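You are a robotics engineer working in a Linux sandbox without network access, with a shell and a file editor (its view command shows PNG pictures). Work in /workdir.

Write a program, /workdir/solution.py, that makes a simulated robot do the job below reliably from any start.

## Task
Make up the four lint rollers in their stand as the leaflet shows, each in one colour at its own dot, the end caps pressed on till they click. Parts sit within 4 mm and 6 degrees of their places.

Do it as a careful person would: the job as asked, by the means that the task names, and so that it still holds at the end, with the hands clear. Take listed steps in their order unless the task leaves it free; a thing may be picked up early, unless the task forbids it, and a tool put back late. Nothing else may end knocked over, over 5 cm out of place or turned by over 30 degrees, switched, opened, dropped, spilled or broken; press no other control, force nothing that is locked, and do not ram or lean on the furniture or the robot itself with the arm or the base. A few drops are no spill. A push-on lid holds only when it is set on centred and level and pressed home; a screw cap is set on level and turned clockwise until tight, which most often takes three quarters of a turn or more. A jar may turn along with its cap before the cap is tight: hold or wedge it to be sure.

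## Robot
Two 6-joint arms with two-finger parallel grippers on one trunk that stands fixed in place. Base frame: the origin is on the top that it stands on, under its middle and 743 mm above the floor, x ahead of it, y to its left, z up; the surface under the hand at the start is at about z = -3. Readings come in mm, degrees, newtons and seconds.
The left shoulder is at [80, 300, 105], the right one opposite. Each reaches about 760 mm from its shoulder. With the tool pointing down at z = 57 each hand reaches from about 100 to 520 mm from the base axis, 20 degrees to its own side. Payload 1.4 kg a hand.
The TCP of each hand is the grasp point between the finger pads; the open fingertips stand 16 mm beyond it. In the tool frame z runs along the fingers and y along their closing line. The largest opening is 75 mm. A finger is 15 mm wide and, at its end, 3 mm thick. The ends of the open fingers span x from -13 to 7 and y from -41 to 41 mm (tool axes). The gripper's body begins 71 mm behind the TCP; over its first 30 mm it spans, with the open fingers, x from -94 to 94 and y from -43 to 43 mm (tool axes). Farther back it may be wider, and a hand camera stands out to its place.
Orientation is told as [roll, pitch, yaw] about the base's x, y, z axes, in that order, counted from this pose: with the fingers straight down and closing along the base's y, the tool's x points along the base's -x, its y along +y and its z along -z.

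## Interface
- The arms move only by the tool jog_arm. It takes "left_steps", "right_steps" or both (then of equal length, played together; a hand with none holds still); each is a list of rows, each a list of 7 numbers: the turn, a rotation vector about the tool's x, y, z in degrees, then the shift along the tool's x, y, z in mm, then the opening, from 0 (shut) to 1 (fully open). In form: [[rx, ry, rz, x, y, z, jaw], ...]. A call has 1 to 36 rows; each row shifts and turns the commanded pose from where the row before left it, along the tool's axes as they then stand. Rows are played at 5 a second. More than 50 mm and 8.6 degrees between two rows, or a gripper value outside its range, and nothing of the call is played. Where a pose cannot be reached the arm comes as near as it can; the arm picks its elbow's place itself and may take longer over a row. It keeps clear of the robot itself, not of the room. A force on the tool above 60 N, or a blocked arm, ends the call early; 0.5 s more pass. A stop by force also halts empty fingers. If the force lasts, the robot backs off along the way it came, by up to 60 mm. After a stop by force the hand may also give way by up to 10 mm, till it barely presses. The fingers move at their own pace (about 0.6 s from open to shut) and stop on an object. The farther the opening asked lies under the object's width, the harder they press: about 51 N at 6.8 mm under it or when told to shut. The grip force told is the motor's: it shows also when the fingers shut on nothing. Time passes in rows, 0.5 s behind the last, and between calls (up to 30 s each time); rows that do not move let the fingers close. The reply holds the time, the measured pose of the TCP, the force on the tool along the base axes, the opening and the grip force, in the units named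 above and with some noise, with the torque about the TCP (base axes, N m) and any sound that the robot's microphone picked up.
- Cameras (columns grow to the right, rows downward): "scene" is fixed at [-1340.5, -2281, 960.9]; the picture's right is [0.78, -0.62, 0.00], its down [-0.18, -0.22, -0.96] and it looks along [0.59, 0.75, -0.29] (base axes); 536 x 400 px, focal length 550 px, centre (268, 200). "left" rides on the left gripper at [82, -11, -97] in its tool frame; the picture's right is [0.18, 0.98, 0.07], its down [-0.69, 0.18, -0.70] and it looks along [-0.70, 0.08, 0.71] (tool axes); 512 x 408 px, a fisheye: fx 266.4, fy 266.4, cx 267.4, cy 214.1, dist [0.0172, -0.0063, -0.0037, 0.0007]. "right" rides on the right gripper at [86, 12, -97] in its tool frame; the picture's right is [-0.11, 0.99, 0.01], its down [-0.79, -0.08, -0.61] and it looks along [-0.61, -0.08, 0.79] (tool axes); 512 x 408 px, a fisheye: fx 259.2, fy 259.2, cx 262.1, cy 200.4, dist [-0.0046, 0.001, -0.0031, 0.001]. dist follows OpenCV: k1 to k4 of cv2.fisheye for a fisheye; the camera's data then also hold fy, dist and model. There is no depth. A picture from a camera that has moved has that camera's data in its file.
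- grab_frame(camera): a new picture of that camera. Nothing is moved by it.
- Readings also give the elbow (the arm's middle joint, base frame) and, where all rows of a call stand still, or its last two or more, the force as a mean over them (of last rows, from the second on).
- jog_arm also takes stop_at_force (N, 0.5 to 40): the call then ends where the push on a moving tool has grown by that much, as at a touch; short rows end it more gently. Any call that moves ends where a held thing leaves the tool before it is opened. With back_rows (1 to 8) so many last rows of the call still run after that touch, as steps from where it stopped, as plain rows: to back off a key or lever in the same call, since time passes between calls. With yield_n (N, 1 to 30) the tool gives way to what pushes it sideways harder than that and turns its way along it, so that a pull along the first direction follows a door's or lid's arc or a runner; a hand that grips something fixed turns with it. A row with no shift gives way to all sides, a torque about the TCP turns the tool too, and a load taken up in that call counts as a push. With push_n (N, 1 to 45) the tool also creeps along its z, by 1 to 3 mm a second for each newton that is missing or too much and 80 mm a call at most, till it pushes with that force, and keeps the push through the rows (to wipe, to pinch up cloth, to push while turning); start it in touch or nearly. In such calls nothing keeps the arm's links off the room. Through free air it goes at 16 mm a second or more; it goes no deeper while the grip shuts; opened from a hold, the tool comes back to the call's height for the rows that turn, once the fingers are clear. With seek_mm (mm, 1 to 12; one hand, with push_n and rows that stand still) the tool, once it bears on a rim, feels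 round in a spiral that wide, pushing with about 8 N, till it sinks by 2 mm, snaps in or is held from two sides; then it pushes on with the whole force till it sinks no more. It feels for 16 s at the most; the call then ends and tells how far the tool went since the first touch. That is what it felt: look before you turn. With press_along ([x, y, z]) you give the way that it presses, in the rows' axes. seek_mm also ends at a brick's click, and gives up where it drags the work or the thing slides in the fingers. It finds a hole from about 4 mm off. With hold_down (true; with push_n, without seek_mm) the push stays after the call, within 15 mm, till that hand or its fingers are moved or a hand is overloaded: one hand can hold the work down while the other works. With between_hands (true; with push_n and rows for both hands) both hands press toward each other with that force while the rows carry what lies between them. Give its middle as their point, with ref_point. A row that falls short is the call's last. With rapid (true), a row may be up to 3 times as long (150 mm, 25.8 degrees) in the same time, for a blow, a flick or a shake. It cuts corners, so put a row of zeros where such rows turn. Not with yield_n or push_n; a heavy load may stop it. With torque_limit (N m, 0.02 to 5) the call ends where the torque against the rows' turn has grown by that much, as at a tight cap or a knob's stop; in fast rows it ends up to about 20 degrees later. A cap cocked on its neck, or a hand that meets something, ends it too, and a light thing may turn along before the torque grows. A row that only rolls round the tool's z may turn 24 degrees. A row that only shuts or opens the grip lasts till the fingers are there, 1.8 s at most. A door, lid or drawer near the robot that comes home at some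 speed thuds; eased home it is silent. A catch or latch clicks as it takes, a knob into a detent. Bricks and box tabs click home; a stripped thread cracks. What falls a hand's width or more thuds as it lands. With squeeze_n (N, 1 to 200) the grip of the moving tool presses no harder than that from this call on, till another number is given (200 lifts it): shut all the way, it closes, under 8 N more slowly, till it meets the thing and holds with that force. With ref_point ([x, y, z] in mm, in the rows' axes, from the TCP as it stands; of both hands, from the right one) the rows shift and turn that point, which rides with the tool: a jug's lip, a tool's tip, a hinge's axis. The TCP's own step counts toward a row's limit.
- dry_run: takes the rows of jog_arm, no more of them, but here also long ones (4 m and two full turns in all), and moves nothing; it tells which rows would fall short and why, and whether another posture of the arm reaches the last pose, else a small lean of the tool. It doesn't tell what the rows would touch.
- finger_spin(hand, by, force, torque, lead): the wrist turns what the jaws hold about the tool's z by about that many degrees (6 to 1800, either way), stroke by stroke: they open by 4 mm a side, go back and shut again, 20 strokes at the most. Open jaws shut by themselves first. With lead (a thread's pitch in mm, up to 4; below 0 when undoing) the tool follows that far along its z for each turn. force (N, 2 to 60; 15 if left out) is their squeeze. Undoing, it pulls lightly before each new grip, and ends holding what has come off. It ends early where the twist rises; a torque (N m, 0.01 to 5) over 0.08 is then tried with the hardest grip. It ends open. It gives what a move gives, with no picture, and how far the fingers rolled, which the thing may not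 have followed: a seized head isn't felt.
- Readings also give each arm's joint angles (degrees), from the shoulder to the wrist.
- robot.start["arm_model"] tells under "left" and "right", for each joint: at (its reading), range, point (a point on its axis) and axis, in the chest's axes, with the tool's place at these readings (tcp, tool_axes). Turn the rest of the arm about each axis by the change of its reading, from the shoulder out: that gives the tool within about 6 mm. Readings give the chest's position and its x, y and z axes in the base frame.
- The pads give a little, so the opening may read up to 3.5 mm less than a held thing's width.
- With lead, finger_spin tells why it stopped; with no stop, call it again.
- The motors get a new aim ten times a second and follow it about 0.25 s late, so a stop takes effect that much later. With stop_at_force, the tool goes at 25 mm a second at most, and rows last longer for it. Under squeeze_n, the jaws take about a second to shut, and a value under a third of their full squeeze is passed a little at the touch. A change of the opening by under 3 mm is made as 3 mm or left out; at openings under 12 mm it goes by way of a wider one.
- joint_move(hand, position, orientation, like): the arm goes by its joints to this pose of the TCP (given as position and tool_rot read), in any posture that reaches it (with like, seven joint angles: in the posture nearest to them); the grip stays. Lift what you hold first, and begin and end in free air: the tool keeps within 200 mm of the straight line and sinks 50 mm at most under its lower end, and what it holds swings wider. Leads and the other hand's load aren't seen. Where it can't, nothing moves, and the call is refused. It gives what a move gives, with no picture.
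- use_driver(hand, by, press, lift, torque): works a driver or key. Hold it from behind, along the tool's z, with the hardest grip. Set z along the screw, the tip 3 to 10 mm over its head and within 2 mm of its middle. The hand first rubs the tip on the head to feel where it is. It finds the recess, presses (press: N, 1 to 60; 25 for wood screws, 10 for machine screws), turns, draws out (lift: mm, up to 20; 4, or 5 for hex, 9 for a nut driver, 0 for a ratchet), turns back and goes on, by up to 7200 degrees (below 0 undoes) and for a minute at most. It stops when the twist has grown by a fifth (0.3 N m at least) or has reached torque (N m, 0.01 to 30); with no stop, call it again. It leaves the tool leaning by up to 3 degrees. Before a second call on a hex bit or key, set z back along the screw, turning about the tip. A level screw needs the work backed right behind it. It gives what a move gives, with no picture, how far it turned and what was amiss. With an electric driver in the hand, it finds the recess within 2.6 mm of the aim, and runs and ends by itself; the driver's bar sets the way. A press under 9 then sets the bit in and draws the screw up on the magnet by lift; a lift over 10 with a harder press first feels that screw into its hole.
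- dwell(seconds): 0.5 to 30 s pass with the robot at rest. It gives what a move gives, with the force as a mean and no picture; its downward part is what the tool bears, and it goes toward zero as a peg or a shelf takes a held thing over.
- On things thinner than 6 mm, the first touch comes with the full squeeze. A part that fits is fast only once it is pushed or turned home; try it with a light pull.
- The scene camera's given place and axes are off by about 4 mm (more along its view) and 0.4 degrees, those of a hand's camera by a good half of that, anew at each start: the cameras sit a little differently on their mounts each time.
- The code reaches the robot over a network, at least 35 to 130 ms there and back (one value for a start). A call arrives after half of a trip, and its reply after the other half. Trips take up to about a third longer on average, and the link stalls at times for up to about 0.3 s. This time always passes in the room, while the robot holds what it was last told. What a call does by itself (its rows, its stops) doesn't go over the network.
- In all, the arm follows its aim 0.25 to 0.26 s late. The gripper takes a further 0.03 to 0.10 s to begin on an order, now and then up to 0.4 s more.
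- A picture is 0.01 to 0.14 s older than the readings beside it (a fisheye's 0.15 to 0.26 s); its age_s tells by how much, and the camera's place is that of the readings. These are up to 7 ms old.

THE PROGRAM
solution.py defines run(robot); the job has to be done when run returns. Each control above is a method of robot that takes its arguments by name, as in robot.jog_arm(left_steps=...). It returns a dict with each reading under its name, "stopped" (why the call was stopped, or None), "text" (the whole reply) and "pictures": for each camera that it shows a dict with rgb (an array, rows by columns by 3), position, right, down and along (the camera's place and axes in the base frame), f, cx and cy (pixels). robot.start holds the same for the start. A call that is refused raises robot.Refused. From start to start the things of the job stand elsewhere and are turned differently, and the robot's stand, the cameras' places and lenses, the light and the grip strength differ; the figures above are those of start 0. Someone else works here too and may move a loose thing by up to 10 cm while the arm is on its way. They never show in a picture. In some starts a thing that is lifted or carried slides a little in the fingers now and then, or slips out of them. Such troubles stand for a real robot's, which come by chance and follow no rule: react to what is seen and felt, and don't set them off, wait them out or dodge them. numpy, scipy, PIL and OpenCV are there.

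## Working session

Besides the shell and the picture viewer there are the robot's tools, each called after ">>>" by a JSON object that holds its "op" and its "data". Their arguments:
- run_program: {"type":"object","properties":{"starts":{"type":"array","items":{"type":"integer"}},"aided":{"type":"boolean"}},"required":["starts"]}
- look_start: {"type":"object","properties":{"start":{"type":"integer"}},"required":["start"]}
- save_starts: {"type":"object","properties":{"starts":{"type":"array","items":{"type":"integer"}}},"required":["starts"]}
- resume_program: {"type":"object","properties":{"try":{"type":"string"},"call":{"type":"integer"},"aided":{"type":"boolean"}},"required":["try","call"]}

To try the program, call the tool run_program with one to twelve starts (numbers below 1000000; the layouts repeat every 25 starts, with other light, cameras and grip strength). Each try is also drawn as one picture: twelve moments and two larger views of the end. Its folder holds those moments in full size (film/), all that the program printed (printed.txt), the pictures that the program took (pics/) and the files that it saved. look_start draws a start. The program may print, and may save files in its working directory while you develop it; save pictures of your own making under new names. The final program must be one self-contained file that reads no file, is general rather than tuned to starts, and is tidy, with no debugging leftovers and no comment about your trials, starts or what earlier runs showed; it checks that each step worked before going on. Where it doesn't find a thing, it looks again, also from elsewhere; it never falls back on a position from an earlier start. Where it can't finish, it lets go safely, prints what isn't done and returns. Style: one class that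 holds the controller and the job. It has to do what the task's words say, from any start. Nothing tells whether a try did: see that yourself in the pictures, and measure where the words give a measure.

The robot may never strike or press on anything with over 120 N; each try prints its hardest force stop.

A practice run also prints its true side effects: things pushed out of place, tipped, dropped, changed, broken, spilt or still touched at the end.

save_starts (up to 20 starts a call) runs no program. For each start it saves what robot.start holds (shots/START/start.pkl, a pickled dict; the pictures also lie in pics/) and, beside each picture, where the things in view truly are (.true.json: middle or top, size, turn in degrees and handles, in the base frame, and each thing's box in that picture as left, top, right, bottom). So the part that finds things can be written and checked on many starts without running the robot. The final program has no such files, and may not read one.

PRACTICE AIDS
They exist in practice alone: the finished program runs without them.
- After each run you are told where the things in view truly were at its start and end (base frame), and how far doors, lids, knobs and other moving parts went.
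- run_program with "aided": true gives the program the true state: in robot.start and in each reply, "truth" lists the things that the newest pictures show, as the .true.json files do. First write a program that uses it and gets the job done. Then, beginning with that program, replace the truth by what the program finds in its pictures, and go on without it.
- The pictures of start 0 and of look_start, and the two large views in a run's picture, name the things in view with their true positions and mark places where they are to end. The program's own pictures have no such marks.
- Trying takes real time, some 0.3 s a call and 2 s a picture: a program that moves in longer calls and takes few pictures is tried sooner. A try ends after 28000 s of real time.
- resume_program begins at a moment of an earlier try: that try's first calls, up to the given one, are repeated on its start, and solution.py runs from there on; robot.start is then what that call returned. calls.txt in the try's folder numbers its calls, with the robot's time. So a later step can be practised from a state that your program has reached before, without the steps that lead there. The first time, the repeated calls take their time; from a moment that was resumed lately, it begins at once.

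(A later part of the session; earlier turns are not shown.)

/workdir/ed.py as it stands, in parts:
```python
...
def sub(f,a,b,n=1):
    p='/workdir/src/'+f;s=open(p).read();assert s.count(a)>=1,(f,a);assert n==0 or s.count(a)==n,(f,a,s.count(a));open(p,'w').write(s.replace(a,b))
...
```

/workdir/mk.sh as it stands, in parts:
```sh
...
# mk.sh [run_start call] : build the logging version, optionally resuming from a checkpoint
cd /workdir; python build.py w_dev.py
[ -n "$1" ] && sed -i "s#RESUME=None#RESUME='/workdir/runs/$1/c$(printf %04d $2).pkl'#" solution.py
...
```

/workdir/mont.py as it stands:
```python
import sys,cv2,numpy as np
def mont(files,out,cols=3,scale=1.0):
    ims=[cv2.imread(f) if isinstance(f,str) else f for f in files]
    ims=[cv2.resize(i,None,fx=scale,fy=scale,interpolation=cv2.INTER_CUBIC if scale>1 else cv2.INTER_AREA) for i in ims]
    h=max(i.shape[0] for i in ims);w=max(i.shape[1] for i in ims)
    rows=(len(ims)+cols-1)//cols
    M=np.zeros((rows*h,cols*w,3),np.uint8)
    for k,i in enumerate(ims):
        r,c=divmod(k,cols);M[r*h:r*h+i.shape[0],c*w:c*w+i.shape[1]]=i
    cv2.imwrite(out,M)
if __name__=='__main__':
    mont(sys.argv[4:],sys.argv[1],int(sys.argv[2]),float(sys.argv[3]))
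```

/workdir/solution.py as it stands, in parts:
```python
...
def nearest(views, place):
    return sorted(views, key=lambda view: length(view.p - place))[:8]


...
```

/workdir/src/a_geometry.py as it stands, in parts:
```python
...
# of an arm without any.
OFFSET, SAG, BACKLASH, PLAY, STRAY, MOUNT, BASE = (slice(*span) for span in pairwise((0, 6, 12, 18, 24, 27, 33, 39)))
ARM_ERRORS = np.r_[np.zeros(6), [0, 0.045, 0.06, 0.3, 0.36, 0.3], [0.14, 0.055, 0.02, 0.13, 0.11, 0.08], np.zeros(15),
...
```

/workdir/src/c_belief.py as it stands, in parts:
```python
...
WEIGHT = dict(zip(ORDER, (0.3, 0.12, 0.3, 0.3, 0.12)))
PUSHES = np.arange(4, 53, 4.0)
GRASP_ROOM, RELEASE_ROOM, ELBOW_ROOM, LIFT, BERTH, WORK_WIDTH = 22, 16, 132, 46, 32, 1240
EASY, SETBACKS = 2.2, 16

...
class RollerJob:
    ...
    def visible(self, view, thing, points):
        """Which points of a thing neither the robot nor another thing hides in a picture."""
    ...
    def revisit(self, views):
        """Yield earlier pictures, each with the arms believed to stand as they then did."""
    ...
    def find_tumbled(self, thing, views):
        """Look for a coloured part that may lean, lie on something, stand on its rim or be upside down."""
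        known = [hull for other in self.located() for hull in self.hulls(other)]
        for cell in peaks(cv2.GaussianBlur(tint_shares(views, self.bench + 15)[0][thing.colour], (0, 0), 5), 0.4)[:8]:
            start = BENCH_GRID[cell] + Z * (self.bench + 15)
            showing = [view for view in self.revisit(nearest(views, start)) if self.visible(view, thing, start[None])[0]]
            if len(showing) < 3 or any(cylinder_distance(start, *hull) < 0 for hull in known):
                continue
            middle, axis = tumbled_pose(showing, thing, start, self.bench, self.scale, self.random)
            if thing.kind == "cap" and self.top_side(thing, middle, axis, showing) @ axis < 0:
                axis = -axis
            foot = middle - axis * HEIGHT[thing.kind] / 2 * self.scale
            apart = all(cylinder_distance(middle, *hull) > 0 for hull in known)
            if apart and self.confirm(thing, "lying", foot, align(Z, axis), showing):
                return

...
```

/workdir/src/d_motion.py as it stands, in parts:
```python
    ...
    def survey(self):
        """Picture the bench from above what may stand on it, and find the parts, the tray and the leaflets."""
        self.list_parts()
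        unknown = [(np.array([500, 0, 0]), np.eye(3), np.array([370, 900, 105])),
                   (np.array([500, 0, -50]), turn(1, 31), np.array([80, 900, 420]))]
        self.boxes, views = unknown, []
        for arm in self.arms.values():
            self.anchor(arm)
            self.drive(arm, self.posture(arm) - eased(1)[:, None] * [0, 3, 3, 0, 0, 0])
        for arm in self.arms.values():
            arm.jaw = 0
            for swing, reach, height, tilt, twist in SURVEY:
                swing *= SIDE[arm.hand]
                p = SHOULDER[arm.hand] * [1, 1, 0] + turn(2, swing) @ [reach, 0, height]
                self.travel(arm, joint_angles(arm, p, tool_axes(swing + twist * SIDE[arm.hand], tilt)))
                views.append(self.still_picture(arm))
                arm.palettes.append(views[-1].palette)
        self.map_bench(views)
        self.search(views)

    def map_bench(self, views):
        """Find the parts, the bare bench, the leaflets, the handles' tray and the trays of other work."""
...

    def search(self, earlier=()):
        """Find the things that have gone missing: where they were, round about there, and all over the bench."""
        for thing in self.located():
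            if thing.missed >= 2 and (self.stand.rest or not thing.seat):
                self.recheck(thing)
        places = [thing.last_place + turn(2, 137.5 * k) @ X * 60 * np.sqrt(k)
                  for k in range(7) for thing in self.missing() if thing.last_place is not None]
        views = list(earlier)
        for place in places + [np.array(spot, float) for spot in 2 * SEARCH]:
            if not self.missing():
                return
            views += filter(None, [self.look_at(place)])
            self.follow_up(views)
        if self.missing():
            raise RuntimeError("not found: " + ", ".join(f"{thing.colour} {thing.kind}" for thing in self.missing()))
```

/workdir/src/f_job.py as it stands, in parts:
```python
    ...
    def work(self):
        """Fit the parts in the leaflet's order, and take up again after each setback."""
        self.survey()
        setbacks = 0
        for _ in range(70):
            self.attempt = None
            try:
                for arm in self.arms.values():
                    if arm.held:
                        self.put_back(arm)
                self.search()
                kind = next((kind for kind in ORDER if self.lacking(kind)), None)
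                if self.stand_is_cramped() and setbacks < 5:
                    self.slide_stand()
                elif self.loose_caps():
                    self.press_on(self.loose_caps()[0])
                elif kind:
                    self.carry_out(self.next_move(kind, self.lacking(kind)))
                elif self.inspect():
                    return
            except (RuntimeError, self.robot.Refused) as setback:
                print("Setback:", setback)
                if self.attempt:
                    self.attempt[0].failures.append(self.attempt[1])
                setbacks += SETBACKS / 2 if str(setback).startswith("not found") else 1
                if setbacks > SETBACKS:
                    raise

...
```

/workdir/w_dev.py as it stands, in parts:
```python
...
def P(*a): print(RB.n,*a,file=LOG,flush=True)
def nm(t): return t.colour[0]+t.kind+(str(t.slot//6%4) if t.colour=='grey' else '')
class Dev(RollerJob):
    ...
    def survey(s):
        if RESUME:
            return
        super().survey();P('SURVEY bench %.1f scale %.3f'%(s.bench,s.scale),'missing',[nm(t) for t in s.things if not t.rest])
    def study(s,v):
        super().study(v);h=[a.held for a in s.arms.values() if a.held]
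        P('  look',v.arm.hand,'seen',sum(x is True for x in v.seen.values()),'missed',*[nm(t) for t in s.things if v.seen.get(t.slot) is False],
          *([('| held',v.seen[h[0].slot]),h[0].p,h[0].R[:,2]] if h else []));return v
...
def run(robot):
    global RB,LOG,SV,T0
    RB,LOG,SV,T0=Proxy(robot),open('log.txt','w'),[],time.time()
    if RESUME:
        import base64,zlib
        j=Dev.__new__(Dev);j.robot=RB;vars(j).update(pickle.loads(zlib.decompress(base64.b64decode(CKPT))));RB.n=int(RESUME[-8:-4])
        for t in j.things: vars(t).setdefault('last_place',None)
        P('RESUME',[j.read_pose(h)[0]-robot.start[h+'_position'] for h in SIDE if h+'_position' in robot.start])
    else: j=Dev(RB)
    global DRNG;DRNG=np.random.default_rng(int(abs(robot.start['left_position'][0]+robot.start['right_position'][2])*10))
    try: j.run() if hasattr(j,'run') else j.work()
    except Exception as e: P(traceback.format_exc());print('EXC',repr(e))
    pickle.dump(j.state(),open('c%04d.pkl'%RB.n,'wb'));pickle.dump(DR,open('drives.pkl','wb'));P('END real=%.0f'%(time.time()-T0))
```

```bash
cd /workdir; export OMP_NUM_THREADS=1; cat > e1.py <<'E'
from ed import *
sub('a_geometry.py','OFFSET, SAG, BACKLASH, PLAY, STRAY, MOUNT, BASE = (slice(*span) for span in pairwise((0, 6, 12, 18, 24, 27, 33, 39)))',
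 'OFFSET, PLAY, STRAY, MOUNT, BASE = slice(0, 6), slice(18, 24), slice(24, 27), slice(27, 33), slice(33, 39)')
sub('c_belief.py','''            showing = [view for view in self.revisit(nearest(views, start)) if self.visible(view, thing, start[None])[0]]
''','''            showing = [view for view in self.revisit(nearest(views, start))
                       if self.visible(view, thing, start[None])[0]]
''')
sub('d_motion.py','''        self.map_bench(views)
        self.search(views)
''','''        self.map_bench(views)
        return views
''')
sub('d_motion.py','def search(self, earlier=()):','def search(self, earlier):')
sub('f_job.py','''        self.survey()
        setbacks = 0
        for _ in range(70):''','''        views, setbacks = self.survey(), 0
        for step in range(MOST_STEPS):''')
sub('f_job.py','self.search()','self.search([] if step else views)')
sub('f_job.py','except (RuntimeError, self.robot.Refused) as','except Exception as',0)
sub('c_belief.py','EASY, SETBACKS = 2.2, 16','''
# The merit above which a move is easy, and after how many setbacks or steps the job is given up.
EASY, SETBACKS, MOST_STEPS = 2.2, 16, 70''')
sub('c_belief.py','''PUSHES = np.arange(4, 53, 4.0)
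GRASP_ROOM, RELEASE_ROOM, ELBOW_ROOM, LIFT, BERTH, WORK_WIDTH = 22, 16, 132, 46, 32, 1240
''','''
# The forces with which a cap is pushed, one after the other, till it clicks.
PUSHES = np.arange(4, 53, 4.0)

# How much wider than a part the jaws open to take it and to leave it, how far from its column an arm can work, how
# high a part is lifted, how far a travelling arm likes to keep from things, and the width of the robot's workplace.
GRASP_ROOM, RELEASE_ROOM, ELBOW_ROOM, LIFT, BERTH, WORK_WIDTH = 22, 16, 132, 46, 32, 1240
''')
s=open('w_dev.py').read()
s=s.replace('''        if RESUME:
            return
        super().survey();P('SURVEY bench %.1f scale %.3f'%(s.bench,s.scale),'missing',[nm(t) for t in s.things if not t.rest])''','''        if RESUME:
            return []
        v=super().survey();P('SURVEY bench %.1f scale %.3f'%(s.bench,s.scale),'missing',[nm(t) for t in s.things if not t.rest]);return v
    def anchor(s,arm):
        a=arm.adrift;super().anchor(arm)
        if a or arm.adrift: P('FOUND adrift',arm.hand,arm.adrift)''')
open('w_dev.py','w').write(s)
E
python e1.py; python build.py main.py; awk 'length>120{print FILENAME": "FNR": "length}' solution.py; grep -n "survey\|search" fake.py | head; timeout 400 python fake.py 2 2>&1 | tail -2; tail -5 solution.py; cp solution.py tmp/final_034.py
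```

```text
59:        j.survey();out.append('room %.0f'%j.elbow_room(*j.pose(j.stand)).min())
press right [47. -4. -7. 73.  1.  2.] 28.0 [ 0.06  6.12  6.53 12.93 -0.26 -0.  ]
2 75s 670 3470 room 218 | *r2.5 l4.6 r3.6 r3.1 r2.3 | r2.5 r2.8 r3.1 r3.2 | r4.2 r4.2 r4.2 l4.0 | r3.8 r4.0 l4.1 l3.9 | r3.2 l4.5 l4.6 l4.6
        print("Not done: " + "; ".join(undone) if undone else "All four rollers are made up.")


def run(robot):
    RollerJob(robot).run()
```

>>> {"op": "run_program", "data": {"starts": [3,20,21,22,23,24,84,51,52,55,60,63]}}

```text
start 3: the simulator could not run this start; take another

start 20: the program ran to its end; ended at 1413 s after 1036 calls; force stops 0; side effects: none; picture: runs/034_start20/film.png
truly, at the start (base frame, mm): roller stand middle [167.0, -124.0, 13.0], turned -79.0 degrees; orange roller handle middle [389.0, -475.0, 17.0], turned -85.0 degrees; orange guard ring middle [330.0, -237.0, -3.0], turned 70.0 degrees; roller core middle [74.0, 106.0, 42.0], turned 42.0 degrees; sticky refill middle [534.0, 149.0, 42.0], turned -161.0 degrees; blue roller handle middle [380.0, -371.0, 17.0], turned -85.0 degrees; blue guard ring middle [351.0, -114.0, -3.0], turned -102.0 degrees; roller core middle [180.0, 145.0, 42.0], turned 31.0 degrees; sticky refill middle [279.0, -28.0, 42.0], turned 97.0 degrees; green roller handle middle [393.0, -526.0, 17.0], turned -85.0 degrees; green guard ring middle [354.0, 251.0, -3.0], turned -42.0 degrees; roller core middle [329.0, 151.0, 42.0], turned 25.0 degrees; sticky refill middle [406.0, 177.0, 42.0], turned -81.0 degrees; red roller handle middle [384.0, -424.0, 17.0], turned -85.0 degrees; red guard ring middle [269.0, 43.0, -3.0], turned -116.0 degrees;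 roller core middle [539.0, 227.0, 42.0], turned -166.0 degrees
truly, at the end (base frame, mm): roller stand middle [167.0, -124.0, 13.0], turned -79.0 degrees; orange roller handle middle [152.0, -9.0, 107.0], turned -32.0 degrees; orange guard ring middle [152.0, -9.0, 97.0], turned 60.0 degrees; sticky refill middle [169.0, -85.0, 152.0], turned 142.0 degrees; blue roller handle middle [168.0, -84.0, 107.0], turned -66.0 degrees; blue guard ring middle [168.0, -85.0, 97.0], turned -178.0 degrees; sticky refill middle [153.0, -9.0, 152.0], turned 92.0 degrees; green roller handle middle [183.0, -160.0, 107.0], turned -11.0 degrees; green guard ring middle [183.0, -161.0, 97.0], turned -83.0 degrees; sticky refill middle [183.0, -161.0, 152.0], turned -125.0 degrees; red roller handle middle [198.0, -236.0, 106.0], turned 42.0 degrees; red guard ring middle [199.0, -236.0, 97.0], turned 107.0 degrees; sticky refill middle [199.0, -235.0, 152.0], turned 11.0 degrees; orange end cap middle [152.0, -9.0, 210.0], turned 6.0 degrees; blue end cap middle [168.0, -84.0, 210.0], turned -81.0 degrees; green end cap middle [183.0, -160.0, 210.0], turned 127.0 degrees
Setback: the red ring is not where it was
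Setback: the right arm was held up on its way
All four rollers are made up.

start 21: the program ran to its end; ended at 551 s after 364 calls; force stops 0; side effects: none; picture: runs/034_start21/film.png
truly, at the start (base frame, mm): roller stand middle [183.0, -198.0, 14.0], turned -87.0 degrees; orange roller handle middle [388.0, -484.0, 18.0], turned -87.0 degrees; orange guard ring middle [321.0, -242.0, 0.0], turned -144.0 degrees; roller core middle [393.0, 134.0, 42.0], turned -6.0 degrees; sticky refill middle [269.0, 57.0, 42.0], turned -101.0 degrees; blue roller handle middle [383.0, -387.0, 18.0], turned -87.0 degrees; blue guard ring middle [273.0, -160.0, 0.0], turned 41.0 degrees; roller core middle [264.0, 192.0, 42.0], turned -64.0 degrees; sticky refill middle [438.0, 244.0, 42.0], turned 145.0 degrees; green roller handle middle [390.0, -531.0, 18.0], turned -88.0 degrees; green guard ring middle [90.0, 27.0, 0.0], turned -163.0 degrees; roller core middle [193.0, 74.0, 42.0], turned -169.0 degrees; sticky refill middle [433.0, 66.0, 42.0], turned -95.0 degrees; red roller handle middle [385.0, -434.0, 18.0], turned -87.0 degrees; red guard ring middle [304.0, -35.0, 0.0], turned -3.0 degrees; roller core middle [555.0, 156.0, 42.0], turned -55.0 degrees
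truly, at the end (base frame, mm): roller stand middle [197.0, -183.0, 14.0], turned -76.0 degrees; orange roller handle middle [177.0, -75.0, 103.0], turned -53.0 degrees; orange guard ring middle [321.0, -242.0, 0.0], turned -144.0 degrees; roller core middle [393.0, 134.0, 42.0], turned -6.0 degrees; sticky refill middle [269.0, 57.0, 42.0], turned -101.0 degrees; blue roller handle middle [195.0, -146.0, 103.0], turned -52.0 degrees; blue guard ring middle [273.0, -160.0, 0.0], turned 41.0 degrees; roller core middle [264.0, 192.0, 42.0], turned -64.0 degrees; sticky refill middle [438.0, 244.0, 42.0], turned 145.0 degrees; green roller handle middle [213.0, -217.0, 103.0], turned 10.0 degrees; green guard ring middle [90.0, 27.0, 0.0], turned -163.0 degrees; roller core middle [193.0, 74.0, 42.0], turned -169.0 degrees; sticky refill middle [433.0, 66.0, 42.0], turned -95.0 degrees; red roller handle middle [230.0, -287.0, 103.0], turned -29.0 degrees; red guard ring middle [304.0, -35.0, 0.0], turned -3.0 degrees; roller core middle [555.0, 156.0, 42.0], turned -55.0 degrees
Setback: the right arm finds no free way
Setback: stopped in row 8 (right hand): the held thing left the tool; the commanded pose is now the measured one
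Setback: the right arm finds no free way
Setback: the right arm finds no free way
Setback: the right arm finds no free way
Setback: the right arm finds no free way
Setback: the right arm finds no free way
Setback: the right arm finds no free way
Setback: the right arm finds no free way
Setback: the right arm finds no free way
Setback: the right arm finds no free way
Setback: the right arm finds no free way
Setback: the right arm finds no free way
Setback: the right arm finds no free way
Setback: the right arm finds no free way
Setback: the right arm finds no free way
Setback: the right arm finds no free way
Stopped: the right arm finds no free way
While clearing away: the right arm finds no free way
While clearing away: the right arm finds no free way
Not done: no ring at red, orange, green, blue; no core at red, orange, green, blue; no refill at red, orange, green, blue; no cap at red, orange, green, blue

start 22: the program ran to its end; ended at 1503 s after 1129 calls; force stops 0; side effects: none; picture: runs/034_start22/film.png
truly, at the start (base frame, mm): roller stand middle [237.0, -126.0, 14.0], turned -89.0 degrees; orange roller handle middle [335.0, -458.0, 19.0], turned -85.0 degrees; orange guard ring middle [334.0, -241.0, -1.0], turned -44.0 degrees; roller core middle [202.0, 90.0, 44.0], turned 136.0 degrees; sticky refill middle [267.0, 283.0, 44.0], turned -36.0 degrees; blue roller handle middle [326.0, -354.0, 19.0], turned -85.0 degrees; blue guard ring middle [282.0, 99.0, -1.0], turned 170.0 degrees; roller core middle [164.0, 186.0, 44.0], turned -29.0 degrees; sticky refill middle [107.0, 97.0, 44.0], turned 53.0 degrees; green roller handle middle [340.0, -512.0, 19.0], turned -85.0 degrees; green guard ring middle [58.0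, -147.0, -1.0], turned -92.0 degrees; roller core middle [227.0, 200.0, 44.0], turned 152.0 degrees; sticky refill middle [380.0, 82.0, 44.0], turned 126.0 degrees; red roller handle middle [331.0, -408.0, 19.0], turned -85.0 degrees; red guard ring middle [399.0, -45.0, -1.0], turned -55.0 degrees; roller core middle [389.0, 161.0, 44.0], turned 124.0 degrees
truly, at the end (base frame, mm): roller stand middle [239.0, -126.0, 14.0], turned -89.0 degrees; orange roller handle middle [246.0, -8.0, 110.0], turned -58.0 degrees; orange guard ring middle [246.0, -7.0, 100.0], turned -10.0 degrees; sticky refill middle [245.0, -8.0, 156.0], turned -118.0 degrees; blue roller handle middle [247.0, -86.0, 110.0], turned -78.0 degrees; blue guard ring middle [247.0, -87.0, 100.0], turned -157.0 degrees; sticky refill middle [249.0, -243.0, 156.0], turned -28.0 degrees; green roller handle middle [248.0, -165.0, 110.0], turned -110.0 degrees; green guard ring middle [249.0, -165.0, 100.0], turned -151.0 degrees; sticky refill middle [249.0, -165.0, 156.0], turned 94.0 degrees; red roller handle middle [249.0, -243.0, 110.0], turned -4.0 degrees; red guard ring middle [248.0, -243.0, 100.0], turned -56.0 degrees; sticky refill middle [247.0, -87.0, 156.0], turned 170.0 degrees; orange end cap middle [246.0, -8.0, 215.0], turned -178.0 degrees; blue end cap middle [247.0, -86.0, 215.0], turned -165.0 degrees; green end cap middle [248.0, -165.0, 215.0], turned 73.0 degrees
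Setback: stopped in row 9 (right hand): the held thing left the tool; the commanded pose is now the measured one
All four rollers are made up.

start 23: the program ran to its end; ended at 1375 s after 1023 calls; force stops 0; side effects: none; picture: runs/034_start23/film.png
truly, at the start (base frame, mm): roller stand middle [254.0, -112.0, 17.0], turned -84.0 degrees; orange roller handle middle [384.0, -419.0, 21.0], turned -76.0 degrees; orange guard ring middle [114.0, -175.0, 0.0], turned -3.0 degrees; roller core middle [520.0, 132.0, 47.0], turned 91.0 degrees; sticky refill middle [138.0, 51.0, 48.0], turned 71.0 degrees; blue roller handle middle [357.0, -313.0, 21.0], turned -76.0 degrees; blue guard ring middle [379.0, -68.0, 0.0], turned -81.0 degrees; roller core middle [391.0, 216.0, 47.0], turned -39.0 degrees; sticky refill middle [318.0, 99.0, 48.0], turned -5.0 degrees; green roller handle middle [397.0, -470.0, 21.0], turned -76.0 degrees; green guard ring middle [237.0, 153.0, 0.0], turned -108.0 degrees; roller core middle [520.0, 269.0, 47.0], turned -93.0 degrees; sticky refill middle [401.0, 108.0, 48.0], turned -51.0 degrees; red roller handle middle [370.0, -364.0, 21.0], turned -76.0 degrees; red guard ring middle [365.0, -216.0, 0.0], turned -81.0 degrees; roller core middle [36.0, 106.0, 47.0], turned -30.0 degrees
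truly, at the end (base frame, mm): roller stand middle [254.0, -112.0, 17.0], turned -84.0 degrees; orange roller handle middle [250.0, 11.0, 116.0], turned -60.0 degrees; orange guard ring middle [250.0, 10.0, 106.0], turned 73.0 degrees; sticky refill middle [274.0, -234.0, 164.0], turned 14.0 degrees; blue roller handle middle [258.0, -70.0, 116.0], turned -65.0 degrees; blue guard ring middle [258.0, -71.0, 106.0], turned 22.0 degrees; sticky refill middle [258.0, -70.0, 164.0], turned -29.0 degrees; green roller handle middle [266.0, -152.0, 116.0], turned -65.0 degrees; green guard ring middle [266.0, -153.0, 106.0], turned 176.0 degrees; sticky refill middle [250.0, 9.0, 164.0], turned -79.0 degrees; red roller handle middle [274.0, -234.0, 116.0], turned -50.0 degrees; red guard ring middle [273.0, -234.0, 106.0], turned -159.0 degrees; sticky refill middle [266.0, -153.0, 164.0], turned -45.0 degrees; orange end cap middle [250.0, 11.0, 226.0], turned 92.0 degrees; blue end cap middle [258.0, -70.0, 226.0], turned 129.0 degrees; green end cap middle [266.0, -152.0, 226.0], turned 95.0 degrees
Setback: the green ring is not where it was
Setback: a pose is out of the right arm's reach
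All four rollers are made up.

start 24: the program ran to its end; ended at 1559 s after 1094 calls; force stops 0; side effects: none; picture: runs/034_start24/film.png
truly, at the start (base frame, mm): roller stand middle [172.0, -4.0, 21.0], turned 105.0 degrees; orange roller handle middle [381.0, -329.0, 25.0], turned -88.0 degrees; orange guard ring middle [338.0, -137.0, 5.0], turned 177.0 degrees; roller core middle [199.0, 240.0, 51.0], turned 118.0 degrees; sticky refill middle [474.0, 221.0, 51.0], turned -86.0 degrees; blue roller handle middle [377.0, -221.0, 25.0], turned -88.0 degrees; blue guard ring middle [346.0, 100.0, 5.0], turned -159.0 degrees; roller core middle [389.0, 213.0, 51.0], turned -137.0 degrees; sticky refill middle [552.0, 244.0, 51.0], turned 78.0 degrees; green roller handle middle [383.0, -381.0, 25.0], turned -88.0 degrees; green guard ring middle [652.0, 252.0, 5.0], turned -40.0 degrees; roller core middle [145.0, 340.0, 51.0], turned -61.0 degrees; sticky refill middle [365.0, 396.0, 51.0], turned 148.0 degrees; red roller handle middle [379.0, -275.0, 25.0], turned -88.0 degrees; red guard ring middle [376.0, -32.0, 5.0], turned -95.0 degrees; roller core middle [304.0, 219.0, 51.0], turned -84.0 degrees
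truly, at the end (base frame, mm): roller stand middle [172.0, -4.0, 21.0], turned 105.0 degrees; orange roller handle middle [195.0, -123.0, 119.0], turned -13.0 degrees; orange guard ring middle [194.0, -123.0, 109.0], turned -160.0 degrees; sticky refill middle [133.0, 110.0, 166.0], turned -145.0 degrees; blue roller handle middle [174.0, -45.0, 119.0], turned -47.0 degrees; blue guard ring middle [174.0, -45.0, 109.0], turned -180.0 degrees; roller core middle [154.0, 34.0, 166.0], turned 151.0 degrees; sticky refill middle [195.0, -123.0, 166.0], turned -8.0 degrees; green roller handle middle [154.0, 33.0, 119.0], turned -57.0 degrees; green guard ring middle [154.0, 33.0, 109.0], turned -96.0 degrees; sticky refill middle [153.0, 33.0, 166.0], turned 58.0 degrees; red roller handle middle [133.0, 111.0, 119.0], turned -3.0 degrees; red guard ring middle [134.0, 111.0, 109.0], turned -112.0 degrees; sticky refill middle [174.0, -45.0, 166.0], turned -73.0 degrees; orange end cap middle [195.0, -123.0, 227.0], turned 68.0 degrees; blue end cap middle [174.0, -45.0, 227.0], turned 154.0 degrees
All four rollers are made up.

start 84: the program ran to its end; ended at 1457 s after 1086 calls; force stops 0; side effects: none; picture: runs/034_start84/film.png
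truly, at the start (base frame, mm): roller stand middle [277.0, -86.0, 19.0], turned -82.0 degrees; orange roller handle middle [400.0, -430.0, 24.0], turned -87.0 degrees; orange guard ring middle [172.0, -284.0, 5.0], turned 32.0 degrees; sticky refill middle [357.0, 105.0, 48.0], turned 34.0 degrees; blue roller handle middle [394.0, -331.0, 24.0], turned -86.0 degrees; blue guard ring middle [510.0, 199.0, 5.0], turned 159.0 degrees; roller core middle [397.0, -122.0, 48.0], turned -157.0 degrees; sticky refill middle [656.0, 204.0, 48.0], turned -49.0 degrees; green roller handle middle [403.0, -481.0, 24.0], turned -86.0 degrees; green guard ring middle [54.0, 163.0, 5.0], turned -44.0 degrees; roller core middle [166.0, 54.0, 48.0], turned -93.0 degrees; sticky refill middle [445.0, 330.0, 48.0], turned -49.0 degrees; red roller handle middle [397.0, -380.0, 24.0], turned -87.0 degrees; red guard ring middle [383.0, 231.0, 5.0], turned -45.0 degrees; roller core middle [319.0, 150.0, 48.0], turned 95.0 degrees; sticky refill middle [271.0, 230.0, 48.0], turned 148.0 degrees
truly, at the end (base frame, mm): roller stand middle [277.0, -86.0, 19.0], turned -82.0 degrees; orange roller handle middle [269.0, 27.0, 111.0], turned -71.0 degrees; orange guard ring middle [270.0, 27.0, 102.0], turned 168.0 degrees; sticky refill middle [279.0, -48.0, 155.0], turned 4.0 degrees; blue roller handle middle [280.0, -47.0, 111.0], turned -69.0 degrees; blue guard ring middle [280.0, -48.0, 102.0], turned 95.0 degrees; sticky refill middle [269.0, 26.0, 155.0], turned -89.0 degrees; green roller handle middle [290.0, -122.0, 111.0], turned -82.0 degrees; green guard ring middle [290.0, -122.0, 102.0], turned 99.0 degrees; sticky refill middle [289.0, -122.0, 155.0], turned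 -113.0 degrees; red roller handle middle [300.0, -196.0, 111.0], turned -91.0 degrees; red guard ring middle [301.0, -196.0, 102.0], turned -171.0 degrees; sticky refill middle [300.0, -197.0, 155.0], turned 126.0 degrees; orange end cap middle [269.0, 27.0, 211.0], turned -32.0 degrees; blue end cap middle [280.0, -47.0, 211.0], turned -148.0 degrees; green end cap middle [290.0, -122.0, 211.0], turned 136.0 degrees
All four rollers are made up.

start 51: the program ran to its end; ended at 1337 s after 976 calls; force stops 0; side effects: none; picture: runs/034_start51/film.png
truly, at the start (base frame, mm): roller stand middle [211.0, -31.0, 20.0], turned 89.0 degrees; orange roller handle middle [286.0, -417.0, 25.0], turned -92.0 degrees; orange guard ring middle [316.0, -201.0, 4.0], turned -111.0 degrees; roller core middle [529.0, 203.0, 51.0], turned 5.0 degrees; sticky refill middle [341.0, 130.0, 51.0], turned 90.0 degrees; blue roller handle middle [291.0, -307.0, 25.0], turned -92.0 degrees; blue guard ring middle [363.0, -31.0, 4.0], turned -93.0 degrees; roller core middle [150.0, 241.0, 51.0], turned -60.0 degrees; sticky refill middle [277.0, 287.0, 51.0], turned 62.0 degrees; green roller handle middle [283.0, -470.0, 25.0], turned -92.0 degrees; green guard ring middle [339.0, 53.0, 4.0], turned -103.0 degrees; roller core middle [322.0, 214.0, 51.0], turned -91.0 degrees; sticky refill middle [391.0, 368.0, 51.0], turned -40.0 degrees; red roller handle middle [288.0, -362.0, 25.0], turned -92.0 degrees; red guard ring middle [343.0, -118.0, 4.0], turned -30.0 degrees; roller core middle [109.0, -55.0, 51.0], turned 135.0 degrees
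truly, at the end (base frame, mm): roller stand middle [211.0, -31.0, 20.0], turned 89.0 degrees; orange roller handle middle [201.0, -154.0, 120.0], turned -80.0 degrees; orange guard ring middle [201.0, -154.0, 110.0], turned -87.0 degrees; sticky refill middle [203.0, -72.0, 168.0], turned 56.0 degrees; blue roller handle middle [202.0, -72.0, 120.0], turned 1.0 degrees; blue guard ring middle [203.0, -72.0, 110.0], turned -142.0 degrees; roller core middle [205.0, 92.0, 168.0], turned -120.0 degrees; sticky refill middle [200.0, -154.0, 168.0], turned 58.0 degrees; green roller handle middle [204.0, 10.0, 120.0], turned -34.0 degrees; green guard ring middle [203.0, 10.0, 110.0], turned -167.0 degrees; sticky refill middle [204.0, 91.0, 168.0], turned -107.0 degrees; red roller handle middle [205.0, 93.0, 120.0], turned -4.0 degrees; red guard ring middle [205.0, 92.0, 110.0], turned -10.0 degrees; sticky refill middle [203.0, 9.0, 168.0], turned 141.0 degrees; orange end cap middle [201.0, -154.0, 231.0], turned 60.0 degrees; blue end cap middle [202.0, -72.0, 231.0], turned 42.0 degrees
All four rollers are made up.

start 52: the program ran to its end; ended at 1430 s after 1002 calls; force stops 0; side effects: none; picture: runs/034_start52/film.png
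truly, at the start (base frame, mm): roller stand middle [275.0, -114.0, 20.0], turned -90.0 degrees; orange roller handle middle [353.0, -448.0, 25.0], turned -88.0 degrees; orange guard ring middle [374.0, -225.0, 4.0], turned -131.0 degrees; roller core middle [343.0, 268.0, 51.0], turned 156.0 degrees; sticky refill middle [391.0, 21.0, 51.0], turned -76.0 degrees; blue roller handle middle [349.0, -340.0, 25.0], turned -87.0 degrees; blue guard ring middle [376.0, -59.0, 4.0], turned -91.0 degrees; roller core middle [229.0, 131.0, 51.0], turned 161.0 degrees; sticky refill middle [204.0, 229.0, 51.0], turned 93.0 degrees; green roller handle middle [356.0, -503.0, 25.0], turned -87.0 degrees; green guard ring middle [390.0, 126.0, 4.0], turned -176.0 degrees; roller core middle [407.0, 190.0, 51.0], turned -82.0 degrees; sticky refill middle [490.0, 188.0, 51.0], turned 61.0 degrees; red roller handle middle [351.0, -393.0, 25.0], turned -88.0 degrees; red guard ring middle [392.0, -145.0, 4.0], turned -97.0 degrees; roller core middle [270.0, 200.0, 51.0], turned 175.0 degrees
truly, at the end (base frame, mm): roller stand middle [275.0, -114.0, 20.0], turned -90.0 degrees; orange roller handle middle [282.0, 8.0, 120.0], turned -69.0 degrees; orange guard ring middle [283.0, 8.0, 110.0], turned 10.0 degrees; sticky refill middle [284.0, -236.0, 167.0], turned -136.0 degrees; blue roller handle middle [283.0, -74.0, 120.0], turned -7.0 degrees; blue guard ring middle [284.0, -73.0, 110.0], turned 172.0 degrees; sticky refill middle [283.0, -156.0, 167.0], turned 19.0 degrees; green roller handle middle [283.0, -155.0, 120.0], turned -75.0 degrees; green guard ring middle [284.0, -155.0, 110.0], turned 122.0 degrees; sticky refill middle [284.0, -75.0, 167.0], turned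 17.0 degrees; red roller handle middle [284.0, -237.0, 120.0], turned -42.0 degrees; red guard ring middle [284.0, -237.0, 110.0], turned -155.0 degrees; sticky refill middle [283.0, 7.0, 167.0], turned 4.0 degrees; orange end cap middle [282.0, 8.0, 229.0], turned -124.0 degrees; blue end cap middle [283.0, -74.0, 229.0], turned 48.0 degrees; green end cap middle [283.0, -155.0, 229.0], turned 42.0 degrees
All four rollers are made up.

start 55: the program ran to its end; ended at 1301 s after 975 calls; force stops 0; side effects: none; picture: runs/034_start55/film.png
truly, at the start (base frame, mm): roller stand middle [260.0, -114.0, 15.0], turned -90.0 degrees; orange roller handle middle [274.0, -436.0, 20.0], turned -98.0 degrees; orange guard ring middle [355.0, -211.0, 1.0], turned 30.0 degrees; roller core middle [306.0, 292.0, 43.0], turned 123.0 degrees; sticky refill middle [584.0, 199.0, 43.0], turned -175.0 degrees; blue roller handle middle [288.0, -340.0, 20.0], turned -98.0 degrees; blue guard ring middle [377.0, -58.0, 1.0], turned -132.0 degrees; roller core middle [439.0, 339.0, 43.0], turned -80.0 degrees; sticky refill middle [385.0, 239.0, 43.0], turned 39.0 degrees; green roller handle middle [267.0, -487.0, 20.0], turned -98.0 degrees; green guard ring middle [485.0, 255.0, 1.0], turned 164.0 degrees; roller core middle [133.0, 2.0, 43.0], turned -151.0 degrees; sticky refill middle [445.0, 132.0, 43.0], turned -17.0 degrees; red roller handle middle [281.0, -388.0, 20.0], turned -98.0 degrees; red guard ring middle [381.0, -140.0, 1.0], turned -87.0 degrees; roller core middle [196.0, 123.0, 43.0], turned -22.0 degrees
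truly, at the end (base frame, mm): roller stand middle [260.0, -114.0, 15.0], turned -90.0 degrees; orange roller handle middle [268.0, -3.0, 105.0], turned -68.0 degrees; orange guard ring middle [268.0, -4.0, 97.0], turned 75.0 degrees; sticky refill middle [268.0, -79.0, 149.0], turned 121.0 degrees; blue roller handle middle [268.0, -77.0, 105.0], turned -72.0 degrees; blue guard ring middle [268.0, -78.0, 96.0], turned -142.0 degrees; sticky refill middle [268.0, -152.0, 149.0], turned -17.0 degrees; green roller handle middle [267.0, -152.0, 105.0], turned -88.0 degrees; green guard ring middle [268.0, -152.0, 97.0], turned -4.0 degrees; sticky refill middle [267.0, -225.0, 149.0], turned -37.0 degrees; red roller handle middle [267.0, -226.0, 105.0], turned -117.0 degrees; red guard ring middle [268.0, -226.0, 97.0], turned -135.0 degrees; sticky refill middle [268.0, -4.0, 149.0], turned -129.0 degrees; orange end cap middle [268.0, -3.0, 205.0], turned 80.0 degrees; blue end cap middle [268.0, -78.0, 205.0], turned -176.0 degrees; green end cap middle [267.0, -152.0, 205.0], turned 117.0 degrees
All four rollers are made up.

start 60: the program ran to its end; ended at 1296 s after 947 calls; force stops 0; side effects: none; picture: runs/034_start60/film.png
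truly, at the start (base frame, mm): roller stand middle [248.0, -102.0, 15.0], turned -91.0 degrees; orange roller handle middle [291.0, -426.0, 19.0], turned -84.0 degrees; orange guard ring middle [438.0, -146.0, 0.0], turned -70.0 degrees; roller core middle [342.0, 94.0, 44.0], turned 84.0 degrees; sticky refill middle [305.0, 210.0, 44.0], turned -175.0 degrees; blue roller handle middle [284.0, -324.0, 19.0], turned -84.0 degrees; blue guard ring middle [156.0, -198.0, 0.0], turned -170.0 degrees; roller core middle [217.0, 196.0, 44.0], turned 93.0 degrees; sticky refill middle [400.0, 183.0, 44.0], turned -111.0 degrees; green roller handle middle [285.0, -469.0, 19.0], turned -77.0 degrees; green guard ring middle [123.0, 5.0, 0.0], turned -148.0 degrees; roller core middle [470.0, 122.0, 44.0], turned -140.0 degrees; sticky refill middle [569.0, 122.0, 44.0], turned 125.0 degrees; red roller handle middle [285.0, -375.0, 19.0], turned -84.0 degrees; red guard ring middle [261.0, 123.0, 0.0], turned -36.0 degrees; roller core middle [392.0, 294.0, 44.0], turned -162.0 degrees
truly, at the end (base frame, mm): roller stand middle [248.0, -102.0, 15.0], turned -91.0 degrees; orange roller handle middle [258.0, 13.0, 108.0], turned -18.0 degrees; orange guard ring middle [258.0, 12.0, 99.0], turned -76.0 degrees; sticky refill middle [254.0, -217.0, 153.0], turned 151.0 degrees; blue roller handle middle [257.0, -64.0, 108.0], turned -29.0 degrees; blue guard ring middle [257.0, -64.0, 99.0], turned -93.0 degrees; sticky refill middle [258.0, 12.0, 153.0], turned -149.0 degrees; green roller handle middle [255.0, -141.0, 108.0], turned -91.0 degrees; green guard ring middle [256.0, -141.0, 99.0], turned 132.0 degrees; sticky refill middle [257.0, -65.0, 153.0],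 turned 66.0 degrees; red roller handle middle [253.0, -218.0, 108.0], turned -97.0 degrees; red guard ring middle [254.0, -218.0, 99.0], turned -59.0 degrees; sticky refill middle [256.0, -141.0, 153.0], turned -44.0 degrees; orange end cap middle [258.0, 13.0, 211.0], turned 169.0 degrees; blue end cap middle [257.0, -64.0, 211.0], turned -11.0 degrees; green end cap middle [255.0, -141.0, 211.0], turned 101.0 degrees
All four rollers are made up.

start 63: the program ran to its end; ended at 1658 s after 1292 calls; force stops 0; side effects: none; picture: runs/034_start63/film.png
truly, at the start (base frame, mm): roller stand middle [180.0, -80.0, 17.0], turned 118.0 degrees; orange roller handle middle [316.0, -437.0, 21.0], turned -88.0 degrees; orange guard ring middle [378.0, -234.0, 2.0], turned -72.0 degrees; roller core middle [427.0, 87.0, 46.0], turned 28.0 degrees; sticky refill middle [417.0, 272.0, 46.0], turned -24.0 degrees; blue roller handle middle [313.0, -336.0, 21.0], turned -88.0 degrees; blue guard ring middle [363.0, -88.0, 2.0], turned -87.0 degrees; roller core middle [315.0, 111.0, 46.0], turned 34.0 degrees; sticky refill middle [581.0, 206.0, 46.0], turned -179.0 degrees; green roller handle middle [318.0, -489.0, 21.0], turned -88.0 degrees; green guard ring middle [348.0, 22.0, 2.0], turned -53.0 degrees; roller core middle [251.0, 113.0, 46.0], turned 22.0 degrees; sticky refill middle [385.0, 199.0, 46.0], turned 175.0 degrees; red roller handle middle [314.0, -386.0, 21.0], turned -88.0 degrees; red guard ring middle [342.0, -159.0, 2.0], turned -110.0 degrees; roller core middle [259.0, 190.0, 46.0], turned -15.0 degrees
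truly, at the end (base frame, mm): roller stand middle [180.0, -80.0, 17.0], turned 118.0 degrees; orange roller handle middle [227.0, -186.0, 111.0], turned 20.0 degrees; orange guard ring middle [228.0, -186.0, 102.0], turned -65.0 degrees; roller core middle [155.0, -50.0, 156.0], turned 18.0 degrees; sticky refill middle [155.0, -50.0, 156.0], turned -95.0 degrees; blue roller handle middle [191.0, -117.0, 111.0], turned -62.0 degrees; blue guard ring middle [191.0, -117.0, 102.0], turned -116.0 degrees; sticky refill middle [191.0, -116.0, 156.0], turned 114.0 degrees; green roller handle middle [155.0, -49.0, 111.0], turned -59.0 degrees; roller core middle [191.0, -117.0, 156.0], turned 50.0 degrees; sticky refill middle [226.0, -185.0, 156.0], turned 170.0 degrees; red roller handle middle [119.0, 20.0, 111.0], turned -110.0 degrees; red guard ring middle [120.0, 20.0, 102.0], turned -129.0 degrees; roller core middle [227.0, -185.0, 156.0], turned -96.0 degrees; sticky refill middle [118.0, 20.0, 156.0], turned -172.0 degrees; orange end cap middle [227.0, -186.0, 214.0], turned 84.0 degrees
Setback: stopped in row 9 (right hand): the held thing left the tool; the commanded pose is now the measured one
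Setback: the red handle is not where it was
Setback: the orange ring is not where it was
Setback: the blue cap did not click
Setback: the blue cap did not click
Setback: the blue cap did not click
Setback: the blue cap did not click
Setback: the blue cap did not click
Setback: the blue cap did not click
Setback: the blue cap did not click
Setback: the blue cap did not click
Setback: the blue cap did not click
Setback: the blue cap did not click
Setback: the blue cap did not click
Setback: the blue cap did not click
Setback: the blue cap did not click
Setback: the blue cap did not click
Stopped: the blue cap did not click
Not done: no cap at red, green; the blue cap has not clicked
```

View /workdir/runs/034_start21/film.png

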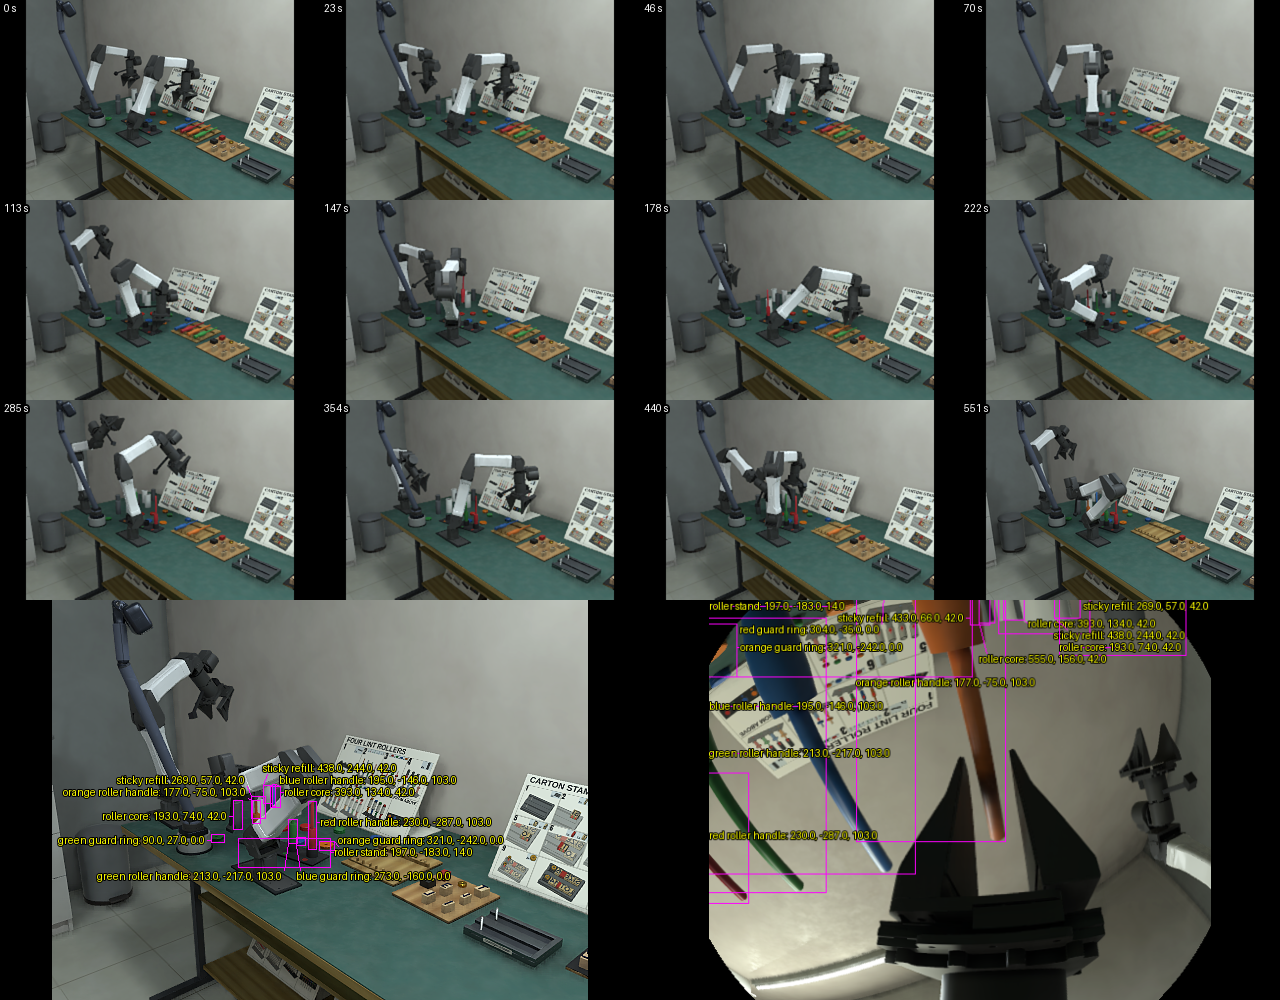

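View /workdir/runs/034_start63/film.png

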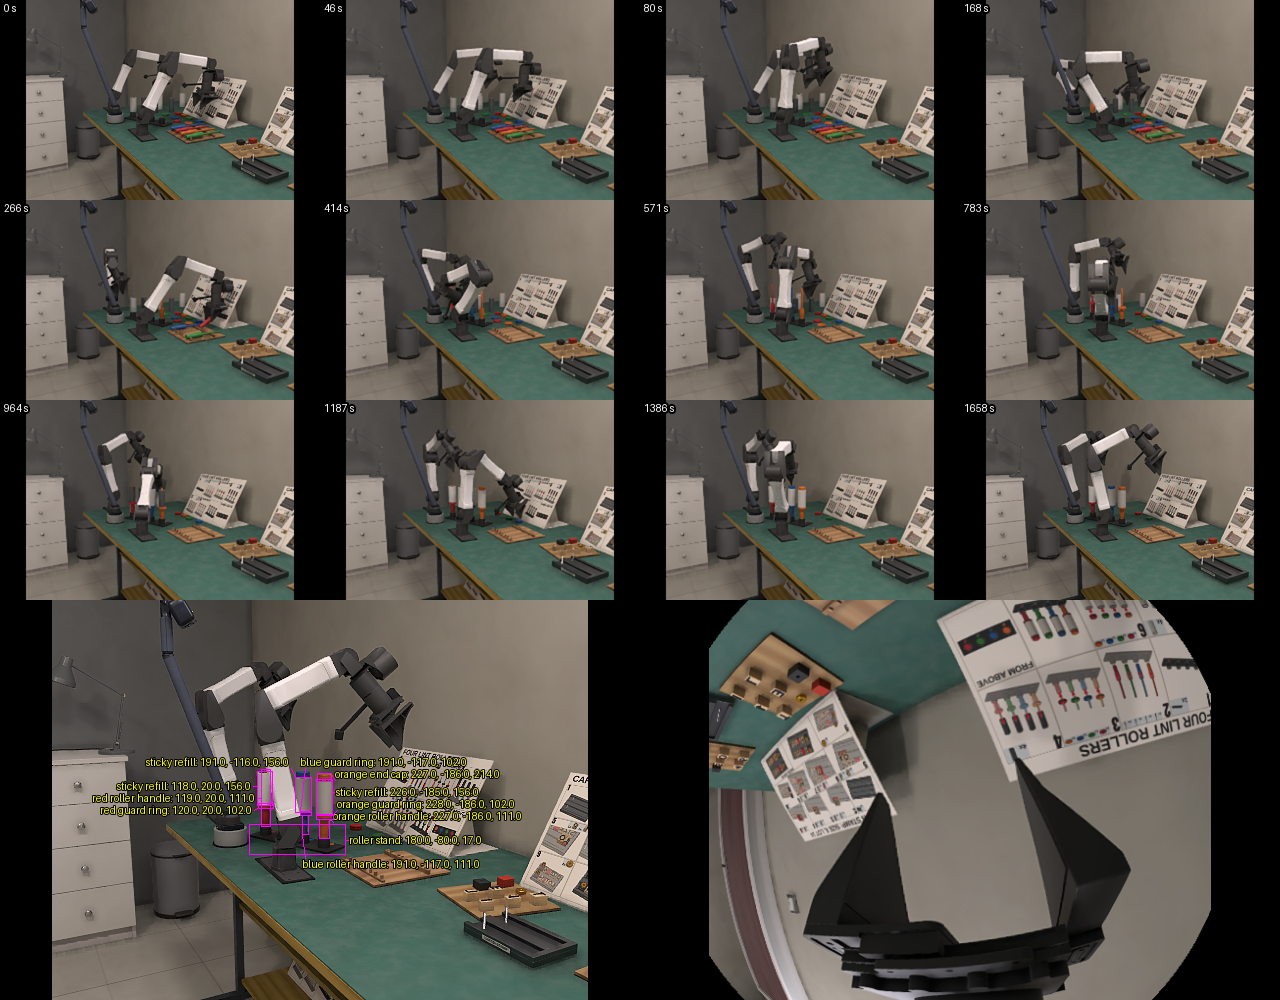

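```bash
cd /workdir; ls runs/034_start63; ls runs/034_start63/pics | wc -l; ls runs/034_start63/pics | grep png | tail -110 | tr '\n' ' '; f=$(ls runs/034_start63/pics/*.json | tail -1); cat $f | head -c 900
```

```text
calls.txt
film
film.png
pics
printed.txt
solution.py
604
550_left.png 556_right.png 557_left.png 565_left.png 566_right.png 574_right.png 578_right.png 584_right.png 590_right.png 593_right.png 594_left.png 600_right.png 601_left.png 610_left.png 611_right.png 616_left.png 619_left.png 624_left.png 628_left.png 631_left.png 632_right.png 638_left.png 639_right.png 648_left.png 649_right.png 654_right.png 657_right.png 663_right.png 666_right.png 669_right.png 670_left.png 675_right.png 676_left.png 684_left.png 685_right.png 691_left.png 694_left.png 699_left.png 703_left.png 708_left.png 709_right.png 717_left.png 718_right.png 725_left.png 726_right.png 732_right.png 735_right.png 741_right.png 745_right.png 749_right.png 750_left.png 758_right.png 759_left.png 766_left.png 767_right.png 773_left.png 777_left.png 782_left.png 786_left.png 789_left.png 790_right.png 798_left.png 799_right.png 806_left.png 807_right.png 814_right.png 817_right.png 823_right.png 828_right.png 831_right.png 832_left.png 840_right.png 841_left.png 848_left.png 849_right.png 854_right.png 857_right.png 863_right.png 868_right.png 871_right.png 872_left.png 878_right.png 879_left.png 883_left.png 884_right.png 889_right.png 892_left.png 893_right.png 903_left.png 904_right.png 910_right.png 913_right.png 918_right.png 922_right.png 925_right.png 926_left.png 930_right.png 931_left.png 935_left.png 936_right.png 940_left.png 943_left.png 944_right.png 966_left.png 967_right.png 972_left.png 975_left.png 976_right.png 995_left.png 996_right.png {"position": [216.7, -325.0, 335.5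], "right": [0.4102, 0.9014, 0.1388], "down": [0.0259, -0.1636, 0.9862], "along": [0.9117, -0.4009, -0.0904], "f": 264.6, "cx": 243.5, "cy": 205.6, "fy": 264.6, "dist": [-0.005, -0.0068, -0.0046, 0.0012], "model": "fisheye", "age_s": 0.249}
```

```bash
cd /workdir; ls runs/034_start63/pics | grep png | sort -n | tail -75 | tr '\n' ' '; python - <<'E'
import cv2,numpy as np
from mont import mont
ims=[]
for n in '892_left 903_left 926_left 930_right 931_left 935_left 936_right 943_left 944_right 966_left 967_right 976_right'.split():
    im=cv2.imread(f'runs/034_start63/pics/{n}.png')[::-1,::-1];im=(255*(im/255)**.7).astype(np.uint8).copy();cv2.putText(im,n,(5,20),0,.7,(0,0,255),2);ims.append(im)
mont(ims,'tmp/a.png',4,0.95)
E
```

```text
926_left.png 930_right.png 931_left.png 935_left.png 936_right.png 940_left.png 943_left.png 944_right.png 966_left.png 967_right.png 972_left.png 975_left.png 976_right.png 995_left.png 996_right.png 1001_left.png 1004_left.png 1005_right.png 1025_left.png 1026_right.png 1032_right.png 1035_left.png 1037_right.png 1056_left.png 1057_right.png 1062_right.png 1065_left.png 1066_right.png 1087_left.png 1088_right.png 1093_right.png 1096_left.png 1097_right.png 1117_left.png 1118_right.png 1122_left.png 1125_left.png 1126_right.png 1146_left.png 1147_right.png 1152_left.png 1155_left.png 1156_right.png 1177_left.png 1178_right.png 1183_right.png 1186_left.png 1187_right.png 1206_left.png 1207_right.png 1212_right.png 1215_left.png 1216_right.png 1237_left.png 1238_right.png 1243_left.png 1246_left.png 1247_right.png 1266_left.png 1267_right.png 1271_right.png 1274_left.png 1275_right.png 1294_left.png 1295_right.png 1301_right.png 1304_left.png 1305_right.png 1324_left.png 1325_right.png 1329_left.png 1332_left.png 1333_right.png 1351_left.png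 1352_right.png 
```

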